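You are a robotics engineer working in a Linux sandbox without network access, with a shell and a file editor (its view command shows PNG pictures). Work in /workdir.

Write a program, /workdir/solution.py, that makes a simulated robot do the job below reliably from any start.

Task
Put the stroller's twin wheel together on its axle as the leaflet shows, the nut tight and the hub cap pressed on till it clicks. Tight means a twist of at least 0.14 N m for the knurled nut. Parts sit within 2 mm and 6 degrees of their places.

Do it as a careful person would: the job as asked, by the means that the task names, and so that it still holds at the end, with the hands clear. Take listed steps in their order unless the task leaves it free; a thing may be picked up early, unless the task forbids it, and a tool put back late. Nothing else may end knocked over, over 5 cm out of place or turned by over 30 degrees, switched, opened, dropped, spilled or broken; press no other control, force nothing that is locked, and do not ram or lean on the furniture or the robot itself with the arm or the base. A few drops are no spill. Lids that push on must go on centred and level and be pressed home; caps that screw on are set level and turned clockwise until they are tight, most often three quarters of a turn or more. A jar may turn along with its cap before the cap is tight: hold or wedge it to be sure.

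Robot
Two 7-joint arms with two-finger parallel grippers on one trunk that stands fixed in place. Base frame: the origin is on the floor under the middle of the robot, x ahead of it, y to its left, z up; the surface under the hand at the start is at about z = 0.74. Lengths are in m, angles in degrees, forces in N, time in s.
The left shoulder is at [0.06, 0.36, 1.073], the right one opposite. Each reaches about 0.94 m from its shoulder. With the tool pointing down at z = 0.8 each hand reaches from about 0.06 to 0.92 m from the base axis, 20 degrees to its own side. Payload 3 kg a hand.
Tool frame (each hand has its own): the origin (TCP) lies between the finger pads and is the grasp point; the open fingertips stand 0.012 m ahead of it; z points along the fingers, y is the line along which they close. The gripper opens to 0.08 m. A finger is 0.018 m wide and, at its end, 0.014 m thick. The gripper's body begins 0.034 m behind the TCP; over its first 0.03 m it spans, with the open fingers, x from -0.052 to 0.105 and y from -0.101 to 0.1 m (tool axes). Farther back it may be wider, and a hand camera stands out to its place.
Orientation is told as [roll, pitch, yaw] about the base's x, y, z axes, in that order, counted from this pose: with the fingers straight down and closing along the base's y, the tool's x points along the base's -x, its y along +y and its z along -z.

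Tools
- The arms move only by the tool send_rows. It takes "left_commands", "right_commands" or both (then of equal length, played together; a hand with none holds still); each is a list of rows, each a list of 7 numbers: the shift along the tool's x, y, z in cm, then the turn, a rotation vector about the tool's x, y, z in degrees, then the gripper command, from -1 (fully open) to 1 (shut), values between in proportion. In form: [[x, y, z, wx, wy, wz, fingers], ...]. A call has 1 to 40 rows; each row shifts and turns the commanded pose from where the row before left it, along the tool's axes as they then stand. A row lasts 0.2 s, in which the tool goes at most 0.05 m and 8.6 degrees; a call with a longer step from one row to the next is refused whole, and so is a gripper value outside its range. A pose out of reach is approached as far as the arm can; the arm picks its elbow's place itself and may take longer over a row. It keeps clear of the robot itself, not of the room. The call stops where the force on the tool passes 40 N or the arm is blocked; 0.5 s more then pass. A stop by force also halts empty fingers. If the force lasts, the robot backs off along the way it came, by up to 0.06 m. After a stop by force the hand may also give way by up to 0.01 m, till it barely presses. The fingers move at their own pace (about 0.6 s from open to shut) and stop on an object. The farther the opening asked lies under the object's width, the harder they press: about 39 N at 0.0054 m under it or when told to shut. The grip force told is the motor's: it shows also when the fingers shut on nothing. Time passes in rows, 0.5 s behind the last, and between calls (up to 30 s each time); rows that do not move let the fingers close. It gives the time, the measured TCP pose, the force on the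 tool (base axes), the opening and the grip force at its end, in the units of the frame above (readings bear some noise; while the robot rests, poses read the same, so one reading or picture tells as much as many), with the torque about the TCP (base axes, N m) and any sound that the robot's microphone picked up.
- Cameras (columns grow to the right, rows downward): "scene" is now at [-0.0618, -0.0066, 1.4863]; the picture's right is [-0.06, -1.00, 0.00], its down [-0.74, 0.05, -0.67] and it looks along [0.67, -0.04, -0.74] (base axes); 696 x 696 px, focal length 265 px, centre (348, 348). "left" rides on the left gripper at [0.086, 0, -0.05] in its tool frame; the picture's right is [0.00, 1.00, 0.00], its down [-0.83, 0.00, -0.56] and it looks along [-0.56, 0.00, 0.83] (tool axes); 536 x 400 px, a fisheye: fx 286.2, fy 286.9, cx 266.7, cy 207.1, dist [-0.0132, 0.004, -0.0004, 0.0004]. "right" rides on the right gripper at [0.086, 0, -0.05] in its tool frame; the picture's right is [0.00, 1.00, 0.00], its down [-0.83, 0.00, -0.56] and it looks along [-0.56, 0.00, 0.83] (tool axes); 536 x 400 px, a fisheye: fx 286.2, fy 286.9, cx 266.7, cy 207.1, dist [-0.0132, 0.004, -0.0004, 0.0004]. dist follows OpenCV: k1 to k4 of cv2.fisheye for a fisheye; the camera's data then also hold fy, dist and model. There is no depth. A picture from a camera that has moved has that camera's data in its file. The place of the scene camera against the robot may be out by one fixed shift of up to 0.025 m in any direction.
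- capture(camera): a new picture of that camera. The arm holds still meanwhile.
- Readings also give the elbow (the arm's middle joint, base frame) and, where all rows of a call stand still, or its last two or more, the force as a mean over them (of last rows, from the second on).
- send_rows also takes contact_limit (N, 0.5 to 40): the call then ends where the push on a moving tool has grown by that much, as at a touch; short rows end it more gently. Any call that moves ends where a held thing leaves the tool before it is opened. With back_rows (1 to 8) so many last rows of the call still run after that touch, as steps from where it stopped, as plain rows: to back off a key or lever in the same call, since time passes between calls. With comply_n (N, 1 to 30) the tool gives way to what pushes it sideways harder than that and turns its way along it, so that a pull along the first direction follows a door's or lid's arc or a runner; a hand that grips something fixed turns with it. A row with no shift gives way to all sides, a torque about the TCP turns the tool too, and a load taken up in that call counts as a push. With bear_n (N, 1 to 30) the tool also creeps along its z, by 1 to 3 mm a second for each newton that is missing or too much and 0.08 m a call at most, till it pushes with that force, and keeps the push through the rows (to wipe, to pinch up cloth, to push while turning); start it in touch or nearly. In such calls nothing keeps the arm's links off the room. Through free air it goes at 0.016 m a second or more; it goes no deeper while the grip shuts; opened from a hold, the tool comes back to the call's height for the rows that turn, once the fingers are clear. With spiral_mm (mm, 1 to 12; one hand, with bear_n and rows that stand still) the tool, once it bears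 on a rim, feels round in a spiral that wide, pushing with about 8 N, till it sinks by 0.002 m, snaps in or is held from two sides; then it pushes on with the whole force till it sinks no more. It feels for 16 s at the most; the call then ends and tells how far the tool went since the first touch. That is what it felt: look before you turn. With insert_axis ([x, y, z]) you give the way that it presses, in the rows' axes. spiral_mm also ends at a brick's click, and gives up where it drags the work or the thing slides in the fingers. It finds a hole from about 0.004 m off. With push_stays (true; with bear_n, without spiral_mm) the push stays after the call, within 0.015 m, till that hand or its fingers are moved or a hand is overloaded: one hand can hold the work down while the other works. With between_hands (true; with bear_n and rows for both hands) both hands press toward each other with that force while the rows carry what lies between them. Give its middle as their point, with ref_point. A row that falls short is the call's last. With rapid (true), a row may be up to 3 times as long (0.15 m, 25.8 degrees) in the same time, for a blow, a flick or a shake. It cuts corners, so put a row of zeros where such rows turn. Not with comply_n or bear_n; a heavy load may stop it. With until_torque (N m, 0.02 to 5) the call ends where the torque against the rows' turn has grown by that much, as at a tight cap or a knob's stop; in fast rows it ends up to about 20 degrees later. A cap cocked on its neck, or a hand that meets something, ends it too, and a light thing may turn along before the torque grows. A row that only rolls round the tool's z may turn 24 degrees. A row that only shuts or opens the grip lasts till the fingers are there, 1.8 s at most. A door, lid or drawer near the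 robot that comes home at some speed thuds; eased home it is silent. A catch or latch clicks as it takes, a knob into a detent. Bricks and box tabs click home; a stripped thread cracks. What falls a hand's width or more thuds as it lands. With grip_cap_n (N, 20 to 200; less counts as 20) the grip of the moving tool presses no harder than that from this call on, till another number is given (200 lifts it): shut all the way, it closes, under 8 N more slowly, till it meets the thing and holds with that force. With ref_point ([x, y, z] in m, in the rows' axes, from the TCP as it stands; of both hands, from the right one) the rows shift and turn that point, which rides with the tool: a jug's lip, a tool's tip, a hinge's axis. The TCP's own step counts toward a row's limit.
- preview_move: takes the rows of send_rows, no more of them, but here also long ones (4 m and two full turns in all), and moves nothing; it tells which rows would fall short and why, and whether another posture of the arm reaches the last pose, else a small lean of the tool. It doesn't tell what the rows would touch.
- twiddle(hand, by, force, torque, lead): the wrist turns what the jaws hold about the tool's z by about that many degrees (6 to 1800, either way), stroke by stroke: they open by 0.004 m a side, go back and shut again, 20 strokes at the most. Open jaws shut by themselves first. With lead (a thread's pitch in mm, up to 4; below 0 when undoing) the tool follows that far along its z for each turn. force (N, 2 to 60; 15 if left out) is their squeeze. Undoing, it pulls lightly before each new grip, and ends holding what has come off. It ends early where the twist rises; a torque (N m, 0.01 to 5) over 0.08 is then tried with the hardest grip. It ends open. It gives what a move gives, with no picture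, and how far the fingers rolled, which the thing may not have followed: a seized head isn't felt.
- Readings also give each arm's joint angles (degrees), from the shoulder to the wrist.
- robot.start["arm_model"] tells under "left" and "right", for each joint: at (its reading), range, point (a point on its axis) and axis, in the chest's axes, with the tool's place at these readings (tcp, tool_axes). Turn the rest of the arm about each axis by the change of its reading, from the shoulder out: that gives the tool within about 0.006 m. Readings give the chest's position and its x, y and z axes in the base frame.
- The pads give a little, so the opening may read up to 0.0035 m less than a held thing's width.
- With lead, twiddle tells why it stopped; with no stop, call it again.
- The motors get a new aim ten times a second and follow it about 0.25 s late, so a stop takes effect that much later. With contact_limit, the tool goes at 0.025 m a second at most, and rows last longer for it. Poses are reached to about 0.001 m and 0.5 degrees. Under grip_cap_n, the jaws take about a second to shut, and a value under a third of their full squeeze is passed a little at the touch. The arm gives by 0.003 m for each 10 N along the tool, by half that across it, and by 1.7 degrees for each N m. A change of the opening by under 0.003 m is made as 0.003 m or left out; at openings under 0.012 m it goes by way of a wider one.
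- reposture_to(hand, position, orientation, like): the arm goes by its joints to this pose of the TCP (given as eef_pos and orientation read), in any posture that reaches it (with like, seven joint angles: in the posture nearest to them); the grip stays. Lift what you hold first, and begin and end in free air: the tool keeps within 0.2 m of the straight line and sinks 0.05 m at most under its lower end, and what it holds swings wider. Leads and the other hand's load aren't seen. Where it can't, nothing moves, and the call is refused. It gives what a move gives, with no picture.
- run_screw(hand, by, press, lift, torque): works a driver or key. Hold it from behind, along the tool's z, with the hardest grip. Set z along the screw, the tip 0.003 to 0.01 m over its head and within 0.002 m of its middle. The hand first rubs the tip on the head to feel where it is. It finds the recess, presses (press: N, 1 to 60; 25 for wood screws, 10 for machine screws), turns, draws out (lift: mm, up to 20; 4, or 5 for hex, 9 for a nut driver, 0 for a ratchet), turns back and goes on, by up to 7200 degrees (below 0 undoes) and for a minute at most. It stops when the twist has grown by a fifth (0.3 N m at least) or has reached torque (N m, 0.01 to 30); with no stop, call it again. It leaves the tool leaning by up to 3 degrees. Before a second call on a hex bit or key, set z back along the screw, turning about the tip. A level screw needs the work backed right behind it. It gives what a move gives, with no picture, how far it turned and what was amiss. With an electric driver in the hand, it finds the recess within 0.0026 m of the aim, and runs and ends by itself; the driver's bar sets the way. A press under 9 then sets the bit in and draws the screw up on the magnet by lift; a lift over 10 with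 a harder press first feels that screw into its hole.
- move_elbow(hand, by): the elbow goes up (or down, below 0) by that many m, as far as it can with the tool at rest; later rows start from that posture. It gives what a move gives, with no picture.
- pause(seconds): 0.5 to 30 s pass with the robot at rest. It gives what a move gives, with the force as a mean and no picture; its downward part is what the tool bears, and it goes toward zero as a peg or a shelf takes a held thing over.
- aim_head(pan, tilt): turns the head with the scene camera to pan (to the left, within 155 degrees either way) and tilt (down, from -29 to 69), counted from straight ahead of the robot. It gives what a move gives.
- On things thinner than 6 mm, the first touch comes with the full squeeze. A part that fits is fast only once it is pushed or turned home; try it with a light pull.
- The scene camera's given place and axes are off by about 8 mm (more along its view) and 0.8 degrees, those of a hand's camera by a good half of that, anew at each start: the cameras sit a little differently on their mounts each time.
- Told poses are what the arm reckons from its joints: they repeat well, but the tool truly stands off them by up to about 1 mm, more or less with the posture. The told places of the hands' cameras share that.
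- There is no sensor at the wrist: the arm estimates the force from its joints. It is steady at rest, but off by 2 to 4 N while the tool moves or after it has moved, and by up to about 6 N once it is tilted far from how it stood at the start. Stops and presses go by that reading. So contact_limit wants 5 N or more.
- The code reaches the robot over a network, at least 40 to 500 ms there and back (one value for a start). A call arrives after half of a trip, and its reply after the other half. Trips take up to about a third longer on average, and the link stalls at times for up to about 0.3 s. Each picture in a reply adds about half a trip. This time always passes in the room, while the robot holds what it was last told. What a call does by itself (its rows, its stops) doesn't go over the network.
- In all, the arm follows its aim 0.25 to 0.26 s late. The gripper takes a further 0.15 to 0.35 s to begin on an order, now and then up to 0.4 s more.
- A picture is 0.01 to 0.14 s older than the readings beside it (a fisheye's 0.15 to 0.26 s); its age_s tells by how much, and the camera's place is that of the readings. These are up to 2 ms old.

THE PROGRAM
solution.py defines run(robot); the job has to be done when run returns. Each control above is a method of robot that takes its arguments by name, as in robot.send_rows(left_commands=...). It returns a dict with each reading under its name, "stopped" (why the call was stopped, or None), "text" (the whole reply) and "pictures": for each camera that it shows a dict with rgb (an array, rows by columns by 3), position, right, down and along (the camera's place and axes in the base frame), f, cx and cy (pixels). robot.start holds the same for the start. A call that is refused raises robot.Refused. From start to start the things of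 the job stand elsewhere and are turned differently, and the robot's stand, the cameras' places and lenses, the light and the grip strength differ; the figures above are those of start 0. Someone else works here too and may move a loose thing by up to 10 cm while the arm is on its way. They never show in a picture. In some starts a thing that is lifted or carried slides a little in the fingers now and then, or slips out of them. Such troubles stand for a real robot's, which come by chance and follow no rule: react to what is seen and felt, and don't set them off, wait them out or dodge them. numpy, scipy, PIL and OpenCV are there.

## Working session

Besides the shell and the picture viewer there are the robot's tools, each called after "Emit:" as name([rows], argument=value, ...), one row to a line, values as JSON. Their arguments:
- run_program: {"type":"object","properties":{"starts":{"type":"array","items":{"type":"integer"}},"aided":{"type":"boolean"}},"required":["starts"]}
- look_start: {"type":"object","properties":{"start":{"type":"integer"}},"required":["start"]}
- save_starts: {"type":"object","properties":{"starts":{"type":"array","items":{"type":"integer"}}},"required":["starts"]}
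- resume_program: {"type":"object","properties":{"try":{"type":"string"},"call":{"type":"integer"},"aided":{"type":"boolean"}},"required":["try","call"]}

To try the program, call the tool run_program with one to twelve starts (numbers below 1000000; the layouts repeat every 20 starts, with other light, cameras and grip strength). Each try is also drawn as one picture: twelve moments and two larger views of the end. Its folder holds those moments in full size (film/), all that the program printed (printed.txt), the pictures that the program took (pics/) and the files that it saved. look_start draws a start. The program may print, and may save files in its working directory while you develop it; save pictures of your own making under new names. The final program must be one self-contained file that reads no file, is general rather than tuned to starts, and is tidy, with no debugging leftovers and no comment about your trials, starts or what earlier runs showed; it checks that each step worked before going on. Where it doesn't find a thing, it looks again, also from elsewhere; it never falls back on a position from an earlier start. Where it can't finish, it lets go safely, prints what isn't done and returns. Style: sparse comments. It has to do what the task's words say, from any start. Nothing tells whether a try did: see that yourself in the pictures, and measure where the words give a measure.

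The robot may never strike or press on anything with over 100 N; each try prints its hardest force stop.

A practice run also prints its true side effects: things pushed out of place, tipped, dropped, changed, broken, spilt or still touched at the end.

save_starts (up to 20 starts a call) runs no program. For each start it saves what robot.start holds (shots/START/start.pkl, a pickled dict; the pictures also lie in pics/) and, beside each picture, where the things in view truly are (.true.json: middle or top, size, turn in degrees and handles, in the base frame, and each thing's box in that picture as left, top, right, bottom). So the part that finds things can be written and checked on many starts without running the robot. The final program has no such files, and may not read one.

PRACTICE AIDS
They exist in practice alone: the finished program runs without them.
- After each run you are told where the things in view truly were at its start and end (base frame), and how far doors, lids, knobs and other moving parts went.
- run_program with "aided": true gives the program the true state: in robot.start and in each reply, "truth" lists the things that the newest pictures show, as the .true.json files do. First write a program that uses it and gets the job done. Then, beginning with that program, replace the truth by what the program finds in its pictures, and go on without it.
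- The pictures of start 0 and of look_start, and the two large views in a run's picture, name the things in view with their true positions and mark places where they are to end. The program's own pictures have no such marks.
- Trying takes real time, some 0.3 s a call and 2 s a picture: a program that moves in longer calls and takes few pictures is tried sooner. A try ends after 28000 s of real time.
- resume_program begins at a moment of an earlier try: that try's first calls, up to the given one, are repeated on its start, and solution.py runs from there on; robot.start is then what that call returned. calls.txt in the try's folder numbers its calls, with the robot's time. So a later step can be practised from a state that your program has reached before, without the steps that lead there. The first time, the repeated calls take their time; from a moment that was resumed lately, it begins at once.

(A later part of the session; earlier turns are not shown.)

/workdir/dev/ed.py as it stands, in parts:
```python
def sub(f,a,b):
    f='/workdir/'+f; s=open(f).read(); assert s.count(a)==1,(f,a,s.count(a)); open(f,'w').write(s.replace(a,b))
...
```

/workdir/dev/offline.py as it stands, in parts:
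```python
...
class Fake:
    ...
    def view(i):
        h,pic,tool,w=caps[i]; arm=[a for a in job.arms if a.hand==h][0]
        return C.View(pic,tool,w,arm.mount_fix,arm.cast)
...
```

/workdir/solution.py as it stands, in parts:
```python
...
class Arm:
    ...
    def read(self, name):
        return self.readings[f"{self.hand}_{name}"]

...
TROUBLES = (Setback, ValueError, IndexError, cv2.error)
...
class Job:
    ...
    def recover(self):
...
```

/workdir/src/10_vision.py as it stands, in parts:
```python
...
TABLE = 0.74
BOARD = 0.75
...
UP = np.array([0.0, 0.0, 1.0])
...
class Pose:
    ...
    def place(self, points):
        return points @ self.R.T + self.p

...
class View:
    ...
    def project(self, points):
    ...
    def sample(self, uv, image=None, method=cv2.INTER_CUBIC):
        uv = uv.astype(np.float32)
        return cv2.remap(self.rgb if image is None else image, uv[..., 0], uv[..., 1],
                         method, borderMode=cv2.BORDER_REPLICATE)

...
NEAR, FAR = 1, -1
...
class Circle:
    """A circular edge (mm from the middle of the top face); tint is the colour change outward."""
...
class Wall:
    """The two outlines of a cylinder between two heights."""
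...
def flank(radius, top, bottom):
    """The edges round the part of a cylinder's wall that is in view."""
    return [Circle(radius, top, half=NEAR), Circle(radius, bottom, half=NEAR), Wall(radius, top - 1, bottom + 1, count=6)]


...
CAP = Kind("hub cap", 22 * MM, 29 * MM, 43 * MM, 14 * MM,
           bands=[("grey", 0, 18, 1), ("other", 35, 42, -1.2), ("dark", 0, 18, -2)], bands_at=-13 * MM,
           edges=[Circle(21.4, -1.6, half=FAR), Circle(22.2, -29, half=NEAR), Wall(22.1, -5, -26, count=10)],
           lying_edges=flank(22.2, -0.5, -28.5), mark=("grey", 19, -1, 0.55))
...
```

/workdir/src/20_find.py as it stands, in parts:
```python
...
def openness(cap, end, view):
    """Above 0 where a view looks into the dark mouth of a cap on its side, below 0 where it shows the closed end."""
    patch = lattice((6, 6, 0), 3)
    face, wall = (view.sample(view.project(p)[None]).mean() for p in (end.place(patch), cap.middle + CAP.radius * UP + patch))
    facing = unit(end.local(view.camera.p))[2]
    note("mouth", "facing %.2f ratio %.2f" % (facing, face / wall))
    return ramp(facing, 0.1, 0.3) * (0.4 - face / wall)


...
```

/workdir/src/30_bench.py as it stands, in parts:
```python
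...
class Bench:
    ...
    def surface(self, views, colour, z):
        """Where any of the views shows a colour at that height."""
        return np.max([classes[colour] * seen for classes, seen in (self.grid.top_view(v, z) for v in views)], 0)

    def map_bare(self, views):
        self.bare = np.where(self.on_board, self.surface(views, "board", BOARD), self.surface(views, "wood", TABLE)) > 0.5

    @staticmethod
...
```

```bash
cd /workdir; sed -n 1400,1840p solution.py
```

```text
            pose = pose.shifted(0.005 * unit((arm.shoulder * [1, 0.8, 1] - pose.p) * [1, 1, 0]))
        self.travel(arm, pose)
        return arm.look()

    def views_of(self, place, turned=0, arm=None):
        """Two views of a place from above, from a little apart."""
        arm = arm or self.arms_near(place)[0]
        arm.opening = OPEN
        yaw = arm.middle_yaw(place) + (45 - turned) * SIDE[arm.hand]
        R = tool_pose(place, yaw).R
        offsets = ([-45 * MM, 40 * MM, 0], [-25 * MM, -40 * MM, 0])
        return [self.view_from(arm, np.r_[place[:2], TRAVEL] + R @ offset, yaw) for offset in offsets]

    # ---- getting to know the bench

    def survey(self, spots, height, yaw=0):
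        """Each hand's views of the table, from spots on its own side."""
        views = {}
        for arm in self.arms:
            arm.opening, side = OPEN, SIDE[arm.hand]
            views[arm] = [self.view_from(arm, [x, y * side, height], yaw * side) for x, y in spots]
            arm.cast = colour_cast(views[arm]) if arm.cast is None else arm.cast
            for view in views[arm]:
                view.cast = arm.cast
        return views

    def calibrate(self, arm):
        """Learns how the camera sits on the hand from views all round the axle wheel."""
        centre, side, views = self.axle.pose.p, SIDE[arm.hand], []
        for twist, height, aside in ((100, 0.92, 0), (45, 0.96, 0.09), (45, 0.96, -0.09), (10, 0.92, 0),
                                     (-35, 0.99, 0), (-80, 0.92, 0)):
            yaw = arm.middle_yaw(centre) + twist * side
            place = np.r_[centre[:2], height] + aside * yaw_turn(yaw)[:, 1]
            views.append(self.view_from(arm, place, yaw))
        fix, pose, share = calibrate(views, self.axle.pose, arm.mount_fix, self.axle.foot)
        level = BOARD if pose.tilt < 1.5 and self.bench.level_for(WHEEL, pose.p) == BOARD else TABLE
        fix, pose, share = calibrate(views, pose, fix, level)
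        if share < 0.7:
            raise Setback(f"the {arm.hand} camera's views of the axle wheel do not agree")
        arm.mount_fix, self.axle_seen_by = fix, arm
        self.axle.pose = pose if pose.tilt > 1.5 else Pose(pose.p)

    def take_stock(self, spots, height):
        """Maps the bench, calibrates the hands' cameras on the axle wheel and lists the parts."""
        views = self.survey(spots, height)
        self.bench = Bench(joined(views))
        self.bench.find_axle(joined(views))
        for arm in self.arms[::-1]:
            self.calibrate(arm)
            for view in views[arm]:
                view.remount(arm.mount_fix)
        self.bench = Bench(joined(views), self.axle)
        self.bench.find_parts(joined(views))

    def inspect(self, thing):
        """Measures a thing from close by, following it if it was moved. Tells whether it is there."""
        place = thing.pose.p
        for turned in (0, 60):
            for _ in range(2):
                views = self.views_of(place, turned)
                found = [locate(s, views, self.bench.lowest_near(s.pose.p, thing.kind.sweep + 15 * MM))
                         for s in self.bench.without(thing).candidates(thing.kind, views, place)[:3]]
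                best = max((t for t in found if t.score > SURE), default=None,
                           key=lambda t: t.score - apart(t.pose.p, place))
                if best is None:
                    break
                if apart(best.pose.p, place) < 0.03:
                    thing.pose = pedal_turn(best.pose, best.view) if best.kind is BRACKET else best.pose
                    thing.lost = False
                    thing.inverted = self.mouth_on_top(best) if best.kind is CAP and best.lying else best.inverted
                    return True
                place = best.pose.p
        return False

    def mouth_on_top(self, cap):
        """Looks at both ends of a cap on its side. Tells whether the open one is where its pose has the top."""
        arm, (x, y, _) = self.arms_near(cap.middle)[0], cap.pose.axis
        yaw = arm.middle_yaw(cap.middle)
        yaw += (np.degrees(np.arctan2(-x, y)) - yaw + 90) % 180 - 90
        above = np.r_[cap.middle[:2], TRAVEL] + 0.04 * yaw_turn(yaw)[:, 0]
        top, bottom = (openness(cap, end, self.view_from(arm, above + 0.11 * end.axis * [1, 1, 0], yaw))
                       for end in (cap.pose, cap.other_end))
        return top > bottom

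    def look_everywhere(self, last_place):
        """Yields views of the table, then of where each wheel stood, then of the table from another side."""
        views = joined(self.survey(CLOSE_SURVEY, 0.97))
        self.bench.map_bare(views)
        yield views
        wheels = [t for t in self.bench.things if t.kind.radius == WHEEL.radius and not t.lost]
        for wheel in sorted(wheels, key=lambda t: apart(t.pose.p, last_place)):
            place = wheel.pose.p
            if any(self.attempt(self.shake_out, wheel) for _ in range(2)):
                yield self.views_of(place) + self.views_of(place, 90)
        yield joined(self.survey(CLOSE_SURVEY, 0.94, -60))

    def find(self, thing):
        """Measures a thing where it is believed to be, or else searches for it."""
        if self.inspect(thing):
            return
        thing.lose(thing.pose.p)
        tried = []
        for views in self.look_everywhere(thing.pose.p):
            for sighting in self.bench.without(thing).candidates(thing.kind, views)[:4]:
                if sighting.score > 0.3 and all(apart(sighting.pose.p, place) > 0.015 for place in tried):
                    tried.append(sighting.pose.p)
                    thing.lose(sighting.pose.p)
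                    if self.inspect(thing):
                        return
        thing.lose(self.tip)
        raise Setback(f"the {thing.kind.name} is not to be found")

    def track_axle(self, arm, views):
        """Measures where the axle stands from the rim of its upper wheel. Tells whether it is still near."""
        guess, fits = self.axle.pose, []
        for kind in (AXLE, TWIN) if self.bench.next_kind is WHEEL else (self.axle.kind,):
            spread = leeway(3, 3, 0.2, 0.02, 0.02, 1) if kind is AXLE else leeway(3, 3, 1, 1, 1, 1)
            for start in (guess, *best_guesses(kind.edges, views[0], [guess], lattice((10, 10, 0), 1), 1)):
                pose, share = fit(kind.edges, views, start, spread)
                fits.append((share, pose.place(kind.bands_at * UP)))
        share, centre = max(fits, key=lambda f: f[0])
        self.axle_seen_by = arm if share > 0.25 else None
        if self.axle_seen_by:
            self.axle.pose = Pose(np.r_[centre[:2], guess.p[2]])
        return bool(self.axle_seen_by)

    def sight_axle(self, arm):
        """Makes sure of the axle's place as this arm reckons it, following the wheel if it was moved."""
        if self.axle_seen_by is arm:
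            return
        if self.axle.lost or not self.track_axle(arm, self.views_of(self.tip, arm=arm)):
            self.find(self.axle)
            self.stand_axle()

    # ---- taking and laying down

    def close_on(self, thing, grip):
        """Goes down round a thing, with a last look on the way, and grips it."""
        kind, arm = thing.kind, grip.arm
        top = max(place[2] for place, _ in thing.discs())
        lowest = grip.tool.place(finger_points(kind.width, grip.opening))[:, 2].min()
        poised = grip.tool.shifted((top + 8 * MM - lowest) * UP)
        arm.opening = OPEN if kind.width < 30 * MM else grip.opening
        self.travel(arm, poised)
        if arm.lower(poised, 5 * MM, 10):
            raise Setback(f"something is in the way over the {kind.name}")
        level = thing.pose.tilt < 1 and not self.on_axle(thing)
        spread = leeway(3, 3, 0.05, 0.05, 0.05, 0.05) if level else leeway(1.5, 1.5, 1, 3, 3, 3)
        pose, share = fit(thing.edges, [arm.look()], thing.pose, spread, reaches=(5, 3, 2, 1.5, 1.2))
        shift = (Thing(kind, pose).top - thing.top) * [1, 1, 0]
        if share < 0.25 or np.linalg.norm(shift) > 4 * MM:
            raise Setback(f"the {kind.name} is not where it was")
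        thing.pose, arm.opening = pose, grip.opening
        arm.move(poised.shifted(shift), rest=2)
        arm.settle()
        if arm.lower(grip.tool.shifted(shift - 4 * MM * grip.grounded * UP), 1.2 * MM):
            if arm.pose.p[2] > grip.tool.p[2] + 2.5 * MM:
                tips = [[0, side * (grip.opening / 2 + 7 * MM), FINGERTIP] for side in (1, -1)]
                self.bench.bumps = list(arm.pose.place(np.array(tips)))
                raise Setback(f"the fingers met something at the {kind.name}")
            arm.rise(arm.aim.p[2] + 0.5 * MM)
        arm.rise(grip.tool.p[2] - 1.5 * MM)
        arm.rest()
        self.bench.bumps = []
        arm.clasp(thing)

    def pick_up(self, thing, make_room=True):
        """Finds a thing and lifts it with the hand that suits best. Returns the grip."""
        self.find(thing)
        grip = plan_grip(self.bench, self.arms_near(thing.pose.p), thing)
        if not grip and make_room:
            self.make_room(thing)
            return self.pick_up(thing, make_room=False)
        if not grip:
            raise Setback(f"there is no room to grip the {thing.kind.name}")
        if thing is self.axle:
            self.axle_seen_by = None
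        self.close_on(thing, grip)
        grip.arm.rise(grip.arm.aim.p[2] + 0.02, 5 * MM)
        return grip

    def lay_down(self, arm, least=0.0):
        """Stands the held thing on a free spot, at least so far from where it was."""
        bench, thing = self.bench, arm.thing
        goal = plan_set_down(bench, arm, bench.free_spots(thing, arm.hand, least))
        self.travel(arm, goal)
        if not arm.lower(goal.shifted(10 * MM * UP), 5 * MM):
            arm.lower(goal.shifted(-3 * MM * UP), 0.8 * MM, 6)
        arm.let_go()
        top = np.r_[thing.middle[:2], bench.floor[bench.grid.index(thing.middle)] + thing.kind.height]
        thing.pose = Pose(top, upright(thing.pose.R, UP))

    def move_aside(self, thing, least=0.0, make_room=True):
        self.lay_down(self.pick_up(thing, make_room).arm, least)

    def make_room(self, thing):
        """Moves the neighbour that is in the way of gripping a thing."""
        def gap(other):
            return apart(other.pose.p, thing.pose.p) - other.kind.sweep

        near = sorted((t for t in self.bench.things if t is not thing and not t.lost and gap(t) < 0.12), key=gap)
        culprits = [t for t in near if plan_grip(self.bench.without(t), self.arms, thing)]
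        for other in (culprits or near)[:2]:
            if self.attempt(self.move_aside, other, 0.08, False):
                return

    def shake_out(self, wheel):
        """Lifts a wheel, tips out what may lie in it and stands it elsewhere."""
        arm = self.pick_up(wheel, False).arm
        arm.rise(arm.aim.p[2] + 0.045, 0.01)
        level, centre = arm.aim, arm.carried.middle
        heights = self.bench.without(wheel).heights(10 * MM)
        for roll in (40, -40):
            poses = [Pose(centre + R @ (level.p - centre), R @ level.R)
                     for R in (turn(np.radians(k * roll) * level.R[:, 0]) for k in (0.5, 1, 0.5, 0))]
            if all(arm.reaches(p) and self.bench.lift_needed(heights, p.place(BODY)) < 0 for p in poses):
                for pose in poses:
                    arm.move(pose, 0.02, rest=1)
        self.lay_down(arm, 0.17)

    def stand_axle(self):
        """Makes the axle wheel lie level where both hands reach it."""
        axle, bench = self.axle, self.bench
        for _ in range(4):
            on_edge = 0 < bench.inset(bench.on_board)[bench.grid.index(axle.pose.p)] < 35 * MM
            if axle.pose.tilt < 1 and not on_edge and shared_room(self.tip) > 0:
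                return
            self.attempt(self.move_aside, axle)
            self.find(axle)
        raise Setback("the axle wheel could not be laid level")

    def clear_round_axle(self):
        """Moves away the small parts that the hand could no longer get at under the bracket and the upper wheel."""
        for thing in self.bench.things:
            if thing.kind in (WASHER, BEARING, NUT, CAP) and apart(thing.pose.p, self.tip) < 0.165:
                self.attempt(self.move_aside, thing)

    def fetch(self, thing):
        """Takes a part in a grip that is fit for the axle, laying it better first if need be. Returns the arm."""
        for least in (0, 0.03, 0, 0.06, 0.09):
            self.sight_axle(self.arms_near(thing.pose.p)[0])
            grip = self.pick_up(thing)
            if grip.firm:
                return grip.arm
            self.lay_down(grip.arm, least)
        raise Setback(f"the {thing.kind.name} could not be gripped squarely")

    # ---- on the axle

    def on_axle(self, part):
        return not part.kind.handle and apart(part.middle, self.tip) < 3.5 * MM and part.foot < self.tip[2] + 1 * MM

    def sunk(self, arm):
        """How far the held part's foot is below the tip of the axle."""
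        return self.tip[2] - arm.carried.pose.p[2] + arm.thing.kind.height

    def sink(self, arm, depth, step, force=6):
        return arm.lower(arm.aim.shifted((self.sunk(arm) - depth) * UP), step, force)

    def measure_hold(self, arm, views):
        """Measures how the part lies in the hand. Tells whether it was plain to see."""
        hold, share = fit_in_hand(arm.thing.kind, arm.hold, views)
        if share > 0.25:
            arm.hold = hold
        return share > 0.25

    def line_up(self, arm):
        """Brings the held part upright over the axle, its foot just above the tip."""
        kind = arm.thing.kind
        yaw = plan_threading(self.bench, arm, self.tip + kind.height * UP)

        def above(gap):
            return over(self.tip + (kind.height + gap) * UP, yaw, arm.hold)

        beside = above(0.03)
        self.travel(arm, beside.shifted(-55 * MM * unit(beside.R[:, 0] * [1, 1, 0])))
        views = [arm.look()]
        arm.move(above(0.03), 0.02)
        arm.move(above(14 * MM), 0.01)
        views.append(arm.look())
        if not self.track_axle(arm, views):
            raise Setback("the axle wheel is not where it was")
        if not self.measure_hold(arm, views):
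            raise Setback(f"the {kind.name} lies badly in the fingers")
        arm.move(above(3 * MM), 5 * MM, rest=1)
        arm.settle()

    def enter(self, arm):
        """Sets the held part's hole on the tip of the axle, and sees that it is really on."""
        kind = arm.thing.kind
        for _ in range(3):
            self.line_up(arm)
            met = self.sink(arm, 7 * MM, 0.8 * MM)
            caught = met and self.sunk(arm) < 4 * MM
            if caught and kind is not NUT:
                arm.feel_round(3)
            views = [arm.look()]
            if caught:
                self.track_axle(arm, views)
            plain, off = self.measure_hold(arm, views), apart(arm.carried.middle, self.tip)
            if kind is NUT and plain and off < 1.8 * MM and arm.carried.pose.tilt < 4:
                return
            if kind is not NUT and plain and off < 3.5 * MM and self.sunk(arm) > 3 * MM:
                return
            arm.rise(arm.aim.p[2] + max(0, self.sunk(arm)) + 0.015, 3 * MM)
        raise Setback(f"the {kind.name} did not go on the axle")

    def slide_down(self, arm, seat):
        """Takes the held part down the axle as far as the hand can go, and lets it slide home."""
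        kind, tool, sunk = arm.thing.kind, arm.pose, self.sunk(arm)
        below = self.axle.pose.p[2] + max([0] + [top for k, top in self.bench.stack if k.radius > kind.width / 2])
        palm = (30 * MM - 6 * MM * np.hypot(*tool.axis[:2]) + tool.local(self.tip)[2]) / abs(tool.axis[2])
        fingers = tool.place(finger_points(kind.width, kind.width))[:, 2].min() - below - 1.5 * MM
        home = self.axle.kind.handle - seat + kind.height - 1 * MM
        depth = min(sunk + palm, sunk + fingers, home)
        if depth > sunk + 0.5 * MM:
            met = self.sink(arm, depth, 1.5 * MM)
            if met and kind in (BRACKET, WHEEL) and self.sunk(arm) < depth - 3 * MM:
                arm.feel_round(2)
        self.axle.pose = Pose(np.r_[arm.carried.middle[:2], self.axle.pose.p[2]])
        arm.let_go()

    def wind(self, arm, span, step, **options):
        """Turns the held nut clockwise by so many degrees, bearing on it so that the wheel does not turn along."""
        steps = np.outer([0] * 4 + [-step] * int(span // step), np.r_[0, 0, 0, np.radians(arm.hold.axis)])
        push = float(np.clip(0.45 * arm.read("grasp_force"), 10, 14))
        arm.bear(steps, push, ref_point=arm.hold.p.tolist(), **options)

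    def stroke(self, arm):
        """Turns the nut as far as it or the wrist goes. Returns the twist that falls away as the jaws open."""
        self.wind(arm, min(arm.twist(arm.pose) + TWIST - 20, 288), 8, until_torque=0.25)
        self.wind(arm, 6, 1.5)
        loaded = arm.read("moment")[2]
        arm.unclasp()
        return loaded - arm.read("moment")[2]

    def screw_down(self, arm, seat):
        """Runs the held nut down the thread, till it has twice borne the twist that makes it tight."""
        nut, top, proofs = arm.thing, arm.carried.pose.p[2], 0
        for _ in range(24):
            start = arm.twist(arm.pose)
            proofs += self.stroke(arm) >= TIGHT
            if proofs == 2:
                arm.withdraw()
                return
            top = max(top - PITCH * (start - arm.twist(arm.pose)) / 360, self.axle.pose.p[2] + seat)
            nut.pose = Pose(np.r_[nut.middle[:2], top])
            grip = nut.pose.p + (FINGERTIP - NUT.depth) * UP
            arm.rise(grip[2])
            arm.move(tool_pose(grip, arm.middle_yaw(grip) + TWIST - 10))
            arm.lift_elbow()
            arm.rest()
            arm.settle()
            arm.clasp(nut)
        raise Setback("the nut does not get tight")

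    def press_home(self, arm, seat):
        """Presses the held cap down over the nut till it clicks."""
        arm.heard = ""
        for force in (8, 14, 22, 30):
            self.sink(arm, self.axle.kind.handle - seat + CAP.height + 10 * MM, 0.8 * MM, force)
            if "snap" in arm.heard or "click" in arm.heard:
                arm.let_go()
                return
        raise Setback("the cap did not click")

    def drive_home(self, arm, seat):
        {NUT: self.screw_down, CAP: self.press_home}.get(arm.thing.kind, self.slide_down)(arm, seat)

    def put_on(self, part, seat):
        arm = self.fetch(part)
        self.enter(arm)
        self.drive_home(arm, seat)

    def coax(self, part, seat):
        """Helps on a part that is on the axle but not home: by hand, or out of the hand's reach by shaking."""
        grip = plan_grip(self.bench, self.arms_near(self.tip), part)
        if grip and grip.firm:
            self.close_on(part, grip)
            self.drive_home(grip.arm, seat)
        else:
            self.shake_out(self.axle)
            part.lose(self.tip)

    def rise_on_axle(self, part, seat):
        """Looks for a part on the axle from several sides. Returns how far it is above its seat, or None."""
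        arm = self.axle_seen_by or self.arms_near(self.tip)[0]
        twist = np.clip(arm.twist(arm.aim), -140, 140)
        arm.opening = OPEN
        for turns in ((0, 70), (140, 105), (35, 175)):
            self.sight_axle(arm)
            yaws = arm.middle_yaw(self.tip) + twist - np.copysign(turns, twist)
            views = [self.view_from(arm, np.r_[self.tip[:2], TRAVEL], yaw) for yaw in yaws]
            if not self.track_axle(arm, views):
                continue
            rise = height_on_axle(part.kind, self.axle.pose.shifted(seat * UP), self.tip, views)
            if rise is not None:
                part.pose, part.lost = Pose(self.axle.pose.p + (seat + rise) * UP, upright(part.pose.R, UP)), False
                return rise
        part.lose(self.tip)
        return None

    def mount(self, kind, seat):
        """Puts the next part on the axle, and does not leave off till it is seen in its place."""
        part = min((t for t in self.bench.things if t.kind is kind), key=lambda t: apart(t.pose.p, self.tip) - t.lost)
        rise = None
        for _ in range(7):
            driven = self.attempt(self.put_on if rise is None else self.coax, part, seat)
            rise = self.rise_on_axle(part, seat) if apart(part.pose.p, self.tip) < 0.03 else None
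            if rise is not None and rise < SEATED and (driven or kind not in (NUT, CAP)):
                self.bench.add_to_axle(part, seat)
                return
        raise Setback(f"the {kind.name} could not be put in its place")

    def work(self):
        for arm in self.arms:
            arm.move(tool_pose([min(arm.aim.p[0], 0.46), arm.aim.p[1], 0.98]))
        if not any(self.attempt(self.take_stock, *survey) for survey in SURVEYS):
            raise Setback("the wheel with the axle was not found")
        self.stand_axle()
        for kind, seat in STEPS:
            if kind is BRACKET:
                self.clear_round_axle()
            self.mount(kind, seat)


def run(robot):
    job = Job(robot)
    try:
        job.work()
        print("The twin wheel is assembled, with the nut tight and the cap clicked on.")
    except TROUBLES as trouble:
        job.recover()
        left = STEPS[len(job.bench.stack) if job.bench else 0:]
        print(f"Not finished: {trouble}. Still to go on: {', '.join(kind.name for kind, _ in left)}.")
    with suppress(Setback):
        for arm in job.arms:
            job.park(arm)
```

```bash
cd /workdir; cat dev/build.py; cat dev/ed.py; grep -n "note(" src/*.py | head -40
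```

```text
import glob,sys,re
src='\n\n'.join(open(f).read() for f in sorted(glob.glob('/workdir/src/[0-9]*.py')))
if len(sys.argv)>1 and sys.argv[1]=='final':
    src=re.sub(r'def note\(\*words\):\n    pass\n\n\n','',src)
    src=re.sub(r'(?m)^ *note\(.*\n','',src)
else:
    src+=open('/workdir/dev/debug_tail.py').read()
    for extra in sys.argv[1:]: src+=open('/workdir/dev/'+extra+'_tail.py').read()
compile(src,'solution.py','exec')
open('/workdir/solution.py','w').write(src)
print(len(src.splitlines()),'lines')
def sub(f,a,b):
    f='/workdir/'+f; s=open(f).read(); assert s.count(a)==1,(f,a,s.count(a)); open(f,'w').write(s.replace(a,b))
def span(f,a,b,new):
    f='/workdir/'+f; s=open(f).read(); assert s.count(a)==1,(f,a,s.count(a)); i=s.index(a); j=s.index(b,i+1) if b else len(s); open(f,'w').write(s[:i]+new+s[j:])
src/20_find.py:252:    note("mouth", "facing %.2f ratio %.2f" % (facing, face / wall))
src/20_find.py:276:        note("     dz %.1f dxy %.1f tilt %.1f share %.2f colour %.2f" % ((pose.p[2] - seat.p[2]) / MM, apart(pose.p, seat.p) / MM, pose.tilt, share, colour))
src/30_bench.py:131:        note("rods", np.round(rods, 2))
src/40_arm.py:145:            note("   posture", np.round(self.read("joint angles")), np.round((self.pose.p - self.aim.p) / MM, 1))
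src/60_job.py:13:def note(*words):
src/60_job.py:45:            note("SETBACK", trouble)
src/60_job.py:144:        note("calibrate", arm.hand, np.round(fix[:3] / MM, 1), np.round(np.degrees(fix[3:]), 2), "share %.2f" % share, Thing(AXLE, pose))
src/60_job.py:161:        note("stock", *self.bench.things)
src/60_job.py:171:                note("inspect", *found)
src/60_job.py:214:                note("sighting", sighting)
src/60_job.py:232:        note("axle", arm.hand, "moved", np.round((centre - guess.p)[:2] / MM, 2), "share %.2f" % share, np.round([f[0] for f in fits], 2))
src/60_job.py:262:        note("pregrasp", np.round(shift / MM, 2), "share %.2f" % share)
src/60_job.py:269:            note("touch %.1f" % ((arm.pose.p[2] - grip.tool.p[2]) / MM))
src/60_job.py:289:        note("grip", grip.arm.hand, np.round(grip.arm.angles(grip.tool)), "open %.3f firm %d gr %d cost %.1f" % (grip.opening, grip.firm, grip.grounded, grip.cost), thing)
src/60_job.py:294:        note("took", grip.arm.width, grip.arm.carried)
src/60_job.py:304:        note("laid", (arm.pose.p - goal.p) / MM, np.round(arm.angles(goal)), arm.carried)
src/60_job.py:319:        note("ROOM", *culprits)
src/60_job.py:334:                note("tilt", roll)
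src/60_job.py:381:        note("in hand", np.round(hold.step_from(arm.hold) * [1e3, 1e3, 1e3, 57.3, 57.3, 57.3], 1), "share %.2f" % share, Held(arm, arm.thing.kind, hold))
src/60_job.py:413:            note("enter", met, "%.1f" % (self.sunk(arm) / MM), arm.read("wrist_force"))
src/60_job.py:417:                note("SPIRAL", "%.1f" % (self.sunk(arm) / MM), arm.readings["stopped"])
src/60_job.py:422:            note("entered? off %.1f sunk %.1f tilt %.1f" % (off / MM, self.sunk(arm) / MM, arm.carried.pose.tilt))
src/60_job.py:427:            note("NOT ENTERED")
src/60_job.py:441:            note("sink", met, "%.1f" % ((depth - self.sunk(arm)) / MM), arm.read("wrist_force"))
src/60_job.py:444:                note("SPIRAL", "%.1f" % ((depth - self.sunk(arm)) / MM), arm.readings["stopped"])
src/60_job.py:453:        note("  wind %.0f left %.0f z %.4f" % (span, arm.twist(arm.pose) + TWIST, arm.pose.p[2]), arm.read("moment"), arm.read("wrist_force"), arm.width, bool(arm.readings['stopped']))
src/60_job.py:461:        note("  twist %.2f" % (loaded - arm.read("moment")[2]), "spring %.1f" % (arm.angles(arm.aim)[0] - arm.angles(arm.pose)[0]))
src/60_job.py:489:            note("cap", force, "%.1f" % (self.sunk(arm) / MM), arm.read("wrist_force"), arm.heard)
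src/60_job.py:506:        note("COAX", bool(grip))
src/60_job.py:526:            note("on axle", rise and round(rise / MM, 1), Thing(part.kind, self.axle.pose.shifted((seat + (rise or 0)) * UP)))
src/60_job.py:552:            note("==", kind.name)
```

```bash
cd /workdir/dev; python3 - <<'E'
from ed import *
sub('src/10_vision.py','''    return [Circle(radius, top, half=NEAR), Circle(radius, bottom, half=NEAR), Wall(radius, top - 1, bottom + 1, count=6)]''',
'''    return [Circle(radius, z, half=NEAR) for z in (top, bottom)] + [Wall(radius, top - 1, bottom + 1, count=6)]''')
sub('src/20_find.py','''    face, wall = (view.sample(view.project(p)[None]).mean() for p in (end.place(patch), cap.middle + CAP.radius * UP + patch))
''','''    patches = end.place(patch), cap.middle + CAP.radius * UP + patch
    face, wall = (view.sample(view.project(p)[None]).mean() for p in patches)
''')
sub('src/30_bench.py','''        self.bare = np.where(self.on_board, self.surface(views, "board", BOARD), self.surface(views, "wood", TABLE)) > 0.5
''','''        board, wood = self.surface(views, "board", BOARD), self.surface(views, "wood", TABLE)
        self.bare = np.where(self.on_board, board, wood) > 0.5
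''')
s=open('build.py').read()
s=s.replace("""    src=re.sub(r'(?m)^ *note\\(.*\\n','',src)
""","""    src=re.sub(r'(?m)^ *note\\(.*\\n','',src)
    src=src.replace('except TROUBLES as trouble:\\n            self.recover()','except TROUBLES:\\n            self.recover()')
""")
open('build.py','w').write(s)
E
cd ..; python3 dev/build.py final; python3 dev/lint.py; awk 'length>120{print FILENAME": "FNR": "length}' solution.py; grep -n "TROUBLES" solution.py; cp solution.py dev/final_029.py
```

```text
1839 lines
1310:TROUBLES = (Setback, ValueError, IndexError, cv2.error)
1340:        except TROUBLES:
1833:    except TROUBLES as trouble:
```

Emit:
run_program(starts=[500,501,502,503,504,505,506,507,508,509,510,518])

```text
start 500: the program ran to its end; ended at 1301 s after 813 calls; force stops 0; side effects: none; picture: runs/029_start500/film.png
truly, at the start (base frame, m): axle wheel middle [0.618, -0.015, 0.807], turned -90.0 degrees; brake ring middle [0.481, 0.009, 0.744], turned 44.0 degrees; nylon washer middle [0.573, 0.21, 0.759], turned -90.0 degrees; ball bearing middle [0.643, 0.245, 0.761], turned -90.0 degrees; spacer sleeve middle [0.775, 0.257, 0.761], turned -20.0 degrees; ball bearing middle [0.643, 0.305, 0.761], turned -90.0 degrees; nylon washer middle [0.573, 0.265, 0.759], turned -90.0 degrees; loose wheel middle [0.693, -0.215, 0.763], turned -70.0 degrees; nylon washer middle [0.573, 0.32, 0.759], turned -90.0 degrees; leg bracket middle [0.763, 0.017, 0.766], turned -104.0 degrees; knurled nut middle [0.558, 0.091, 0.756], turned 163.0 degrees; hub cap middle [0.561, -0.407, 0.765], turned -38.0 degrees; blue work board middle [0.658, -0.015, 0.749], turned -90.0 degrees
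truly, at the end (base frame, m): axle wheel middle [0.619, -0.014, 0.807], turned -90.0 degrees; brake ring middle [0.619, -0.014, 0.78], turned -39.0 degrees; loose wheel middle [0.619, -0.014, 0.838], turned -48.0 degrees; leg bracket middle [0.619, -0.012, 0.805], turned -101.0 degrees; knurled nut middle [0.619, -0.014, 0.862], turned -53.0 degrees; hub cap middle [0.619, -0.014, 0.859], turned 14.0 degrees
truly, parts that move: shoe proofer bottle trigger turns from 0 (shut) to 20 (open) degrees: -0 at the start, -0 to -0 on the way, -0 at the end
The twin wheel is assembled, with the nut tight and the cap clicked on.

start 501: the program ran to its end; ended at 1247 s after 831 calls; force stops 0; side effects: none; picture: runs/029_start501/film.png
truly, at the start (base frame, m): axle wheel middle [0.606, -0.086, 0.807], turned -99.0 degrees; brake ring middle [0.693, 0.039, 0.754], turned 87.0 degrees; nylon washer middle [0.623, 0.16, 0.759], turned -90.0 degrees; ball bearing middle [0.693, 0.195, 0.761], turned -90.0 degrees; spacer sleeve middle [0.802, 0.23, 0.761], turned -105.0 degrees; ball bearing middle [0.693, 0.255, 0.761], turned -90.0 degrees; nylon washer middle [0.623, 0.215, 0.759], turned -90.0 degrees; loose wheel middle [0.781, -0.239, 0.763], turned 85.0 degrees; nylon washer middle [0.623, 0.27, 0.759], turned -90.0 degrees; leg bracket middle [0.796, 0.036, 0.766], turned -68.0 degrees; knurled nut middle [0.612, 0.027, 0.756], turned 64.0 degrees; hub cap middle [0.548, -0.372, 0.762], turned 131.0 degrees; blue work board middle [0.708, -0.065, 0.749], turned -90.0 degrees
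truly, at the end (base frame, m): axle wheel middle [0.607, -0.087, 0.807], turned -99.0 degrees; brake ring middle [0.607, -0.087, 0.78], turned 62.0 degrees; loose wheel middle [0.607, -0.087, 0.838], turned 127.0 degrees; leg bracket middle [0.607, -0.086, 0.805], turned -94.0 degrees; knurled nut middle [0.607, -0.087, 0.862], turned -145.0 degrees; hub cap middle [0.607, -0.087, 0.859], turned -136.0 degrees; blue work board middle [0.709, -0.065, 0.749], turned -90.0 degrees
The twin wheel is assembled, with the nut tight and the cap clicked on.

start 502: the program ran to its end; ended at 1334 s after 914 calls; force stops 0; side effects: none; picture: runs/029_start502/film.png
truly, at the start (base frame, m): axle wheel middle [0.718, -0.015, 0.807], turned -90.0 degrees; brake ring middle [0.551, 0.047, 0.744], turned 43.0 degrees; nylon washer middle [0.673, 0.21, 0.759], turned -90.0 degrees; ball bearing middle [0.743, 0.245, 0.761], turned -90.0 degrees; spacer sleeve middle [0.796, 0.276, 0.761], turned 178.0 degrees; ball bearing middle [0.743, 0.305, 0.761], turned -90.0 degrees; nylon washer middle [0.673, 0.265, 0.759], turned -90.0 degrees; loose wheel middle [0.846, -0.212, 0.763], turned -175.0 degrees; nylon washer middle [0.673, 0.32, 0.759], turned -90.0 degrees; leg bracket middle [0.848, 0.108, 0.766], turned 84.0 degrees; knurled nut middle [0.571, -0.108, 0.746], turned -166.0 degrees; hub cap middle [0.629, -0.355, 0.765], turned -158.0 degrees; blue work board middle [0.758, -0.015, 0.749], turned -90.0 degrees
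truly, at the end (base frame, m): axle wheel middle [0.72, -0.013, 0.807], turned -94.0 degrees; brake ring middle [0.72, -0.013, 0.78], turned 26.0 degrees; loose wheel middle [0.72, -0.013, 0.838], turned -104.0 degrees; nylon washer middle [0.72, -0.013, 0.853], turned -127.0 degrees; leg bracket middle [0.719, -0.011, 0.805], turned -83.0 degrees; knurled nut middle [0.72, -0.013, 0.862], turned -6.0 degrees; hub cap middle [0.72, -0.013, 0.859], turned -115.0 degrees
The twin wheel is assembled, with the nut tight and the cap clicked on.

start 503: the program ran to its end; ended at 1770 s after 991 calls; force stops 0; side effects: none; picture: runs/029_start503/film.png
truly, at the start (base frame, m): axle wheel middle [0.668, 0.035, 0.807], turned -90.0 degrees; brake ring middle [0.585, 0.17, 0.754], turned -171.0 degrees; nylon washer middle [0.623, 0.26, 0.759], turned -90.0 degrees; ball bearing middle [0.693, 0.295, 0.761], turned -90.0 degrees; spacer sleeve middle [0.874, 0.258, 0.746], turned -91.0 degrees; ball bearing middle [0.693, 0.355, 0.761], turned -90.0 degrees; nylon washer middle [0.623, 0.315, 0.759], turned -90.0 degrees; loose wheel middle [0.767, -0.177, 0.763], turned -122.0 degrees; nylon washer middle [0.623, 0.37, 0.759], turned -90.0 degrees; leg bracket middle [0.821, 0.135, 0.766], turned 108.0 degrees; knurled nut middle [0.552, -0.035, 0.753], turned 58.0 degrees; hub cap middle [0.706, -0.323, 0.765], turned 47.0 degrees; blue work board middle [0.708, 0.035, 0.749], turned -90.0 degrees; twin wheel leaflet middle [0.984, -0.026, 0.873], turned -91.0 degrees
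truly, at the end (base frame, m): axle wheel middle [0.669, 0.036, 0.807], turned -91.0 degrees; brake ring middle [0.669, 0.036, 0.78], turned 158.0 degrees; loose wheel middle [0.669, 0.036, 0.838], turned -90.0 degrees; leg bracket middle [0.67, 0.037, 0.805], turned -133.0 degrees; knurled nut middle [0.669, 0.036, 0.862], turned 178.0 degrees; hub cap middle [0.669, 0.036, 0.859], turned 89.0 degrees
truly, parts that move: shoe proofer bottle trigger turns from 0 (shut) to 20 (open) degrees: -0 at the start, -0 to -0 on the way, -0 at the end
The twin wheel is assembled, with the nut tight and the cap clicked on.

start 504: the program ran to its end; ended at 1322 s after 819 calls; force stops 0; side effects: none; picture: runs/029_start504/film.png
truly, at the start (base frame, m): axle wheel middle [0.618, -0.065, 0.807], turned -90.0 degrees; brake ring middle [0.621, 0.081, 0.754], turned -56.0 degrees; nylon washer middle [0.573, 0.16, 0.759], turned -90.0 degrees; ball bearing middle [0.643, 0.195, 0.761], turned -90.0 degrees; spacer sleeve middle [0.756, 0.191, 0.761], turned 159.0 degrees; ball bearing middle [0.643, 0.255, 0.761], turned -90.0 degrees; nylon washer middle [0.573, 0.215, 0.759], turned -90.0 degrees; loose wheel middle [0.693, -0.265, 0.763], turned -70.0 degrees; nylon washer middle [0.573, 0.27, 0.759], turned -90.0 degrees; leg bracket middle [0.779, 0.041, 0.766], turned -103.0 degrees; knurled nut middle [0.515, -0.097, 0.756], turned -42.0 degrees; hub cap middle [0.531, -0.42, 0.765], turned -70.0 degrees; blue work board middle [0.658, -0.065, 0.749], turned -90.0 degrees
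truly, at the end (base frame, m): axle wheel middle [0.619, -0.065, 0.807], turned -87.0 degrees; brake ring middle [0.619, -0.065, 0.78], turned -75.0 degrees; loose wheel middle [0.619, -0.064, 0.838], turned -45.0 degrees; leg bracket middle [0.619, -0.063, 0.805], turned -76.0 degrees; knurled nut middle [0.619, -0.065, 0.862], turned 68.0 degrees; hub cap middle [0.619, -0.064, 0.859], turned -17.0 degrees; blue work board middle [0.659, -0.065, 0.749], turned -90.0 degrees
The twin wheel is assembled, with the nut tight and the cap clicked on.

start 505: the program ran to its end; ended at 1172 s after 778 calls; force stops 0; side effects: none; picture: runs/029_start505/film.png
truly, at the start (base frame, m): axle wheel middle [0.604, -0.003, 0.807], turned 89.0 degrees; brake ring middle [0.434, 0.047, 0.744], turned -163.0 degrees; nylon washer middle [0.573, 0.21, 0.759], turned -90.0 degrees; ball bearing middle [0.643, 0.245, 0.761], turned -90.0 degrees; spacer sleeve middle [0.598, 0.166, 0.761], turned -71.0 degrees; ball bearing middle [0.643, 0.305, 0.761], turned -90.0 degrees; nylon washer middle [0.573, 0.265, 0.759], turned -90.0 degrees; loose wheel middle [0.667, -0.205, 0.763], turned 30.0 degrees; nylon washer middle [0.573, 0.32, 0.759], turned -90.0 degrees; leg bracket middle [0.766, 0.194, 0.766], turned 86.0 degrees; knurled nut middle [0.514, -0.13, 0.756], turned 51.0 degrees; hub cap middle [0.488, -0.317, 0.76], turned -166.0 degrees; blue work board middle [0.658, -0.015, 0.749], turned -90.0 degrees; twin wheel leaflet middle [0.944, -0.038, 0.873], turned -92.0 degrees
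truly, at the end (base frame, m): axle wheel middle [0.602, 0.001, 0.807], turned 94.0 degrees; brake ring middle [0.602, 0.001, 0.78], turned -171.0 degrees; loose wheel middle [0.602, 0.001, 0.838], turned 50.0 degrees; nylon washer middle [0.602, 0.001, 0.853], turned -132.0 degrees; leg bracket middle [0.601, 0.002, 0.805], turned -41.0 degrees; knurled nut middle [0.602, 0.001, 0.862], turned -155.0 degrees; hub cap middle [0.602, 0.001, 0.859], turned -85.0 degrees
The twin wheel is assembled, with the nut tight and the cap clicked on.

start 506: the program ran to its end; ended at 1224 s after 836 calls; force stops 0; side effects: none; picture: runs/029_start506/film.png
truly, at the start (base frame, m): axle wheel middle [0.482, -0.117, 0.804], turned -137.0 degrees; brake ring middle [0.405, 0.034, 0.744], turned 23.0 degrees; nylon washer middle [0.573, 0.16, 0.759], turned -90.0 degrees; ball bearing middle [0.643, 0.195, 0.761], turned -90.0 degrees; spacer sleeve middle [0.633, 0.151, 0.761], turned 81.0 degrees; ball bearing middle [0.643, 0.255, 0.761], turned -90.0 degrees; nylon washer middle [0.573, 0.215, 0.759], turned -90.0 degrees; loose wheel middle [0.693, -0.265, 0.763], turned -70.0 degrees; nylon washer middle [0.573, 0.27, 0.759], turned -90.0 degrees; leg bracket middle [0.71, 0.062, 0.766], turned -14.0 degrees; knurled nut middle [0.509, 0.018, 0.756], turned 118.0 degrees; hub cap middle [0.574, -0.418, 0.765], turned 104.0 degrees; blue work board middle [0.658, -0.065, 0.749], turned -90.0 degrees
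truly, at the end (base frame, m): axle wheel middle [0.611, -0.086, 0.807], turned -137.0 degrees; brake ring middle [0.611, -0.086, 0.78], turned 18.0 degrees; loose wheel middle [0.612, -0.086, 0.838], turned -60.0 degrees; leg bracket middle [0.611, -0.084, 0.805], turned -96.0 degrees; knurled nut middle [0.611, -0.086, 0.862], turned -109.0 degrees; hub cap middle [0.612, -0.086, 0.859], turned 155.0 degrees; blue work board middle [0.659, -0.066, 0.749], turned -90.0 degrees
The twin wheel is assembled, with the nut tight and the cap clicked on.

start 507: the program ran to its end; ended at 1330 s after 817 calls; force stops 0; side effects: none; picture: runs/029_start507/film.png
truly, at the start (base frame, m): axle wheel middle [0.6, -0.04, 0.807], turned -87.0 degrees; brake ring middle [0.689, 0.077, 0.754], turned -84.0 degrees; nylon washer middle [0.623, 0.16, 0.759], turned -90.0 degrees; ball bearing middle [0.693, 0.195, 0.761], turned -90.0 degrees; spacer sleeve middle [0.757, 0.193, 0.761], turned 20.0 degrees; ball bearing middle [0.693, 0.255, 0.761], turned -90.0 degrees; nylon washer middle [0.623, 0.215, 0.759], turned -90.0 degrees; loose wheel middle [0.791, -0.229, 0.763], turned 84.0 degrees; nylon washer middle [0.623, 0.27, 0.759], turned -90.0 degrees; leg bracket middle [0.829, 0.069, 0.766], turned -107.0 degrees; knurled nut middle [0.489, -0.099, 0.746], turned 118.0 degrees; hub cap middle [0.683, -0.373, 0.765], turned 93.0 degrees; blue work board middle [0.708, -0.065, 0.749], turned -90.0 degrees
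truly, at the end (base frame, m): axle wheel middle [0.6, -0.038, 0.807], turned -84.0 degrees; brake ring middle [0.6, -0.038, 0.78], turned -103.0 degrees; loose wheel middle [0.6, -0.038, 0.838], turned 113.0 degrees; nylon washer middle [0.6, -0.038, 0.853], turned -134.0 degrees; leg bracket middle [0.6, -0.036, 0.805], turned -95.0 degrees; knurled nut middle [0.6, -0.038, 0.862], turned -86.0 degrees; hub cap middle [0.6, -0.038, 0.859], turned 144.0 degrees; blue work board middle [0.709, -0.065, 0.749], turned -90.0 degrees
The twin wheel is assembled, with the nut tight and the cap clicked on.

start 508: the program ran to its end; ended at 1428 s after 921 calls; force stops 1, the hardest at 40 N; side effects: none; picture: runs/029_start508/film.png
truly, at the start (base frame, m): axle wheel middle [0.576, 0.07, 0.804], turned 138.0 degrees; brake ring middle [0.546, -0.104, 0.744], turned 91.0 degrees; nylon washer middle [0.673, 0.21, 0.759], turned -90.0 degrees; ball bearing middle [0.743, 0.245, 0.761], turned -90.0 degrees; spacer sleeve middle [0.721, 0.191, 0.761], turned -102.0 degrees; ball bearing middle [0.743, 0.305, 0.761], turned -90.0 degrees; nylon washer middle [0.673, 0.265, 0.759], turned -90.0 degrees; loose wheel middle [0.807, -0.179, 0.763], turned 89.0 degrees; nylon washer middle [0.673, 0.32, 0.759], turned -90.0 degrees; leg bracket middle [0.854, 0.155, 0.766], turned 85.0 degrees; knurled nut middle [0.697, -0.113, 0.756], turned 59.0 degrees; hub cap middle [0.619, -0.378, 0.765], turned 66.0 degrees; blue work board middle [0.758, -0.015, 0.749], turned -90.0 degrees
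truly, at the end (base frame, m): axle wheel middle [0.451, 0.0, 0.797], turned 140.0 degrees; brake ring middle [0.451, 0.0, 0.77], turned 114.0 degrees; loose wheel middle [0.451, 0.0, 0.828], turned 123.0 degrees; nylon washer middle [0.451, 0.0, 0.843], turned -132.0 degrees; leg bracket middle [0.45, 0.001, 0.795], turned -52.0 degrees; knurled nut middle [0.451, 0.0, 0.852], turned -136.0 degrees; hub cap middle [0.451, 0.0, 0.849], turned 119.0 degrees
The twin wheel is assembled, with the nut tight and the cap clicked on.

start 509: the program ran to its end; ended at 1270 s after 791 calls; force stops 0; side effects: none; picture: runs/029_start509/film.png
truly, at the start (base frame, m): axle wheel middle [0.618, -0.065, 0.807], turned -90.0 degrees; brake ring middle [0.369, -0.016, 0.744], turned 60.0 degrees; nylon washer middle [0.573, 0.16, 0.759], turned -90.0 degrees; ball bearing middle [0.643, 0.195, 0.761], turned -90.0 degrees; spacer sleeve middle [0.608, 0.204, 0.761], turned 9.0 degrees; ball bearing middle [0.643, 0.255, 0.761], turned -90.0 degrees; nylon washer middle [0.573, 0.215, 0.759], turned -90.0 degrees; loose wheel middle [0.721, -0.282, 0.763], turned 126.0 degrees; nylon washer middle [0.573, 0.27, 0.759], turned -90.0 degrees; leg bracket middle [0.772, -0.046, 0.766], turned 114.0 degrees; knurled nut middle [0.518, -0.035, 0.756], turned -86.0 degrees; hub cap middle [0.551, -0.416, 0.765], turned -164.0 degrees; blue work board middle [0.658, -0.065, 0.749], turned -90.0 degrees; orange toddler top middle [0.929, 0.318, 0.764], its own corners (two of the hem, then the upper outer ends) [[0.942, 0.415, 0.745], [1.017, 0.232, 0.743], [0.953, 0.275, 0.748], [0.874, 0.313, 0.743]], the middle of its top edge [0.995, 0.342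, 0.741], 20% lying open
truly, at the end (base frame, m): axle wheel middle [0.621, -0.066, 0.807], turned -92.0 degrees; brake ring middle [0.621, -0.066, 0.78], turned 61.0 degrees; loose wheel middle [0.621, -0.066, 0.838], turned 167.0 degrees; leg bracket middle [0.622, -0.065, 0.805], turned -125.0 degrees; knurled nut middle [0.621, -0.066, 0.862], turned 31.0 degrees; hub cap middle [0.621, -0.066, 0.859], turned -110.0 degrees; blue work board middle [0.659, -0.065, 0.749], turned -90.0 degrees
The twin wheel is assembled, with the nut tight and the cap clicked on.

start 510: the program ran to its end; ended at 1480 s after 816 calls; force stops 1, the hardest at 40 N; side effects: none; picture: runs/029_start510/film.png
truly, at the start (base frame, m): axle wheel middle [0.533, -0.069, 0.804], turned -85.0 degrees; brake ring middle [0.654, 0.076, 0.754], turned -54.0 degrees; nylon washer middle [0.623, 0.16, 0.759], turned -90.0 degrees; ball bearing middle [0.693, 0.195, 0.761], turned -90.0 degrees; spacer sleeve middle [0.753, 0.18, 0.761], turned -69.0 degrees; ball bearing middle [0.693, 0.255, 0.761], turned -90.0 degrees; nylon washer middle [0.623, 0.215, 0.759], turned -90.0 degrees; loose wheel middle [0.755, -0.157, 0.763], turned -152.0 degrees; nylon washer middle [0.623, 0.27, 0.759], turned -90.0 degrees; leg bracket middle [0.838, 0.1, 0.766], turned -93.0 degrees; knurled nut middle [0.618, -0.21, 0.756], turned -90.0 degrees; hub cap middle [0.651, -0.435, 0.765], turned -170.0 degrees; blue work board middle [0.708, -0.065, 0.749], turned -90.0 degrees; orange toddler top middle [0.979, 0.318, 0.764], its own corners (two of the hem, then the upper outer ends) [[0.992, 0.415, 0.745], [1.067, 0.232, 0.743], [1.003, 0.276, 0.748],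 [0.924, 0.313, 0.743]], the middle of its top edge [1.045, 0.342, 0.741], 20% lying open
truly, at the end (base frame, m): axle wheel middle [0.459, -0.047, 0.797], turned -87.0 degrees; brake ring middle [0.459, -0.047, 0.77], turned -77.0 degrees; loose wheel middle [0.459, -0.047, 0.828], turned -122.0 degrees; nylon washer middle [0.459, -0.047, 0.843], turned -131.0 degrees; leg bracket middle [0.458, -0.045, 0.795], turned -65.0 degrees; knurled nut middle [0.459, -0.047, 0.852], turned 60.0 degrees; hub cap middle [0.459, -0.047, 0.849], turned -117.0 degrees; blue work board middle [0.708, -0.065, 0.749], turned -90.0 degrees
truly, parts that move: shoe proofer bottle trigger turns from 0 (shut) to 20 (open) degrees: -0 at the start, -0 to -0 on the way, -0 at the end
The twin wheel is assembled, with the nut tight and the cap clicked on.

start 518: the program ran to its end; ended at 1276 s after 891 calls; force stops 0; side effects: none; picture: runs/029_start518/film.png
truly, at the start (base frame, m): axle wheel middle [0.523, -0.019, 0.803], turned -22.0 degrees; brake ring middle [0.695, 0.084, 0.754], turned -141.0 degrees; nylon washer middle [0.62, 0.163, 0.759], turned -89.0 degrees; ball bearing middle [0.689, 0.199, 0.761], turned -89.0 degrees; spacer sleeve middle [0.795, 0.289, 0.761], turned 45.0 degrees; ball bearing middle [0.688, 0.259, 0.761], turned -89.0 degrees; nylon washer middle [0.619, 0.218, 0.759], turned -89.0 degrees; loose wheel middle [0.776, -0.189, 0.763], turned -167.0 degrees; nylon washer middle [0.618, 0.273, 0.759], turned -89.0 degrees; leg bracket middle [0.83, 0.04, 0.766], turned 79.0 degrees; knurled nut middle [0.609, -0.178, 0.756], turned -146.0 degrees; hub cap middle [0.605, -0.382, 0.765], turned 42.0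 degrees; blue work board middle [0.709, -0.06, 0.749], turned -89.0 degrees
truly, at the end (base frame, m): axle wheel middle [0.463, -0.046, 0.797], turned -27.0 degrees; brake ring middle [0.463, -0.047, 0.77], turned -167.0 degrees; loose wheel middle [0.463, -0.046, 0.828], turned -139.0 degrees; nylon washer middle [0.463, -0.046, 0.843], turned -135.0 degrees; leg bracket middle [0.465, -0.045, 0.795], turned -144.0 degrees; knurled nut middle [0.463, -0.046, 0.852], turned -30.0 degrees; hub cap middle [0.463, -0.046, 0.849], turned 95.0 degrees; blue work board middle [0.709, -0.06, 0.749], turned -89.0 degrees
The twin wheel is assembled, with the nut tight and the cap clicked on.
```

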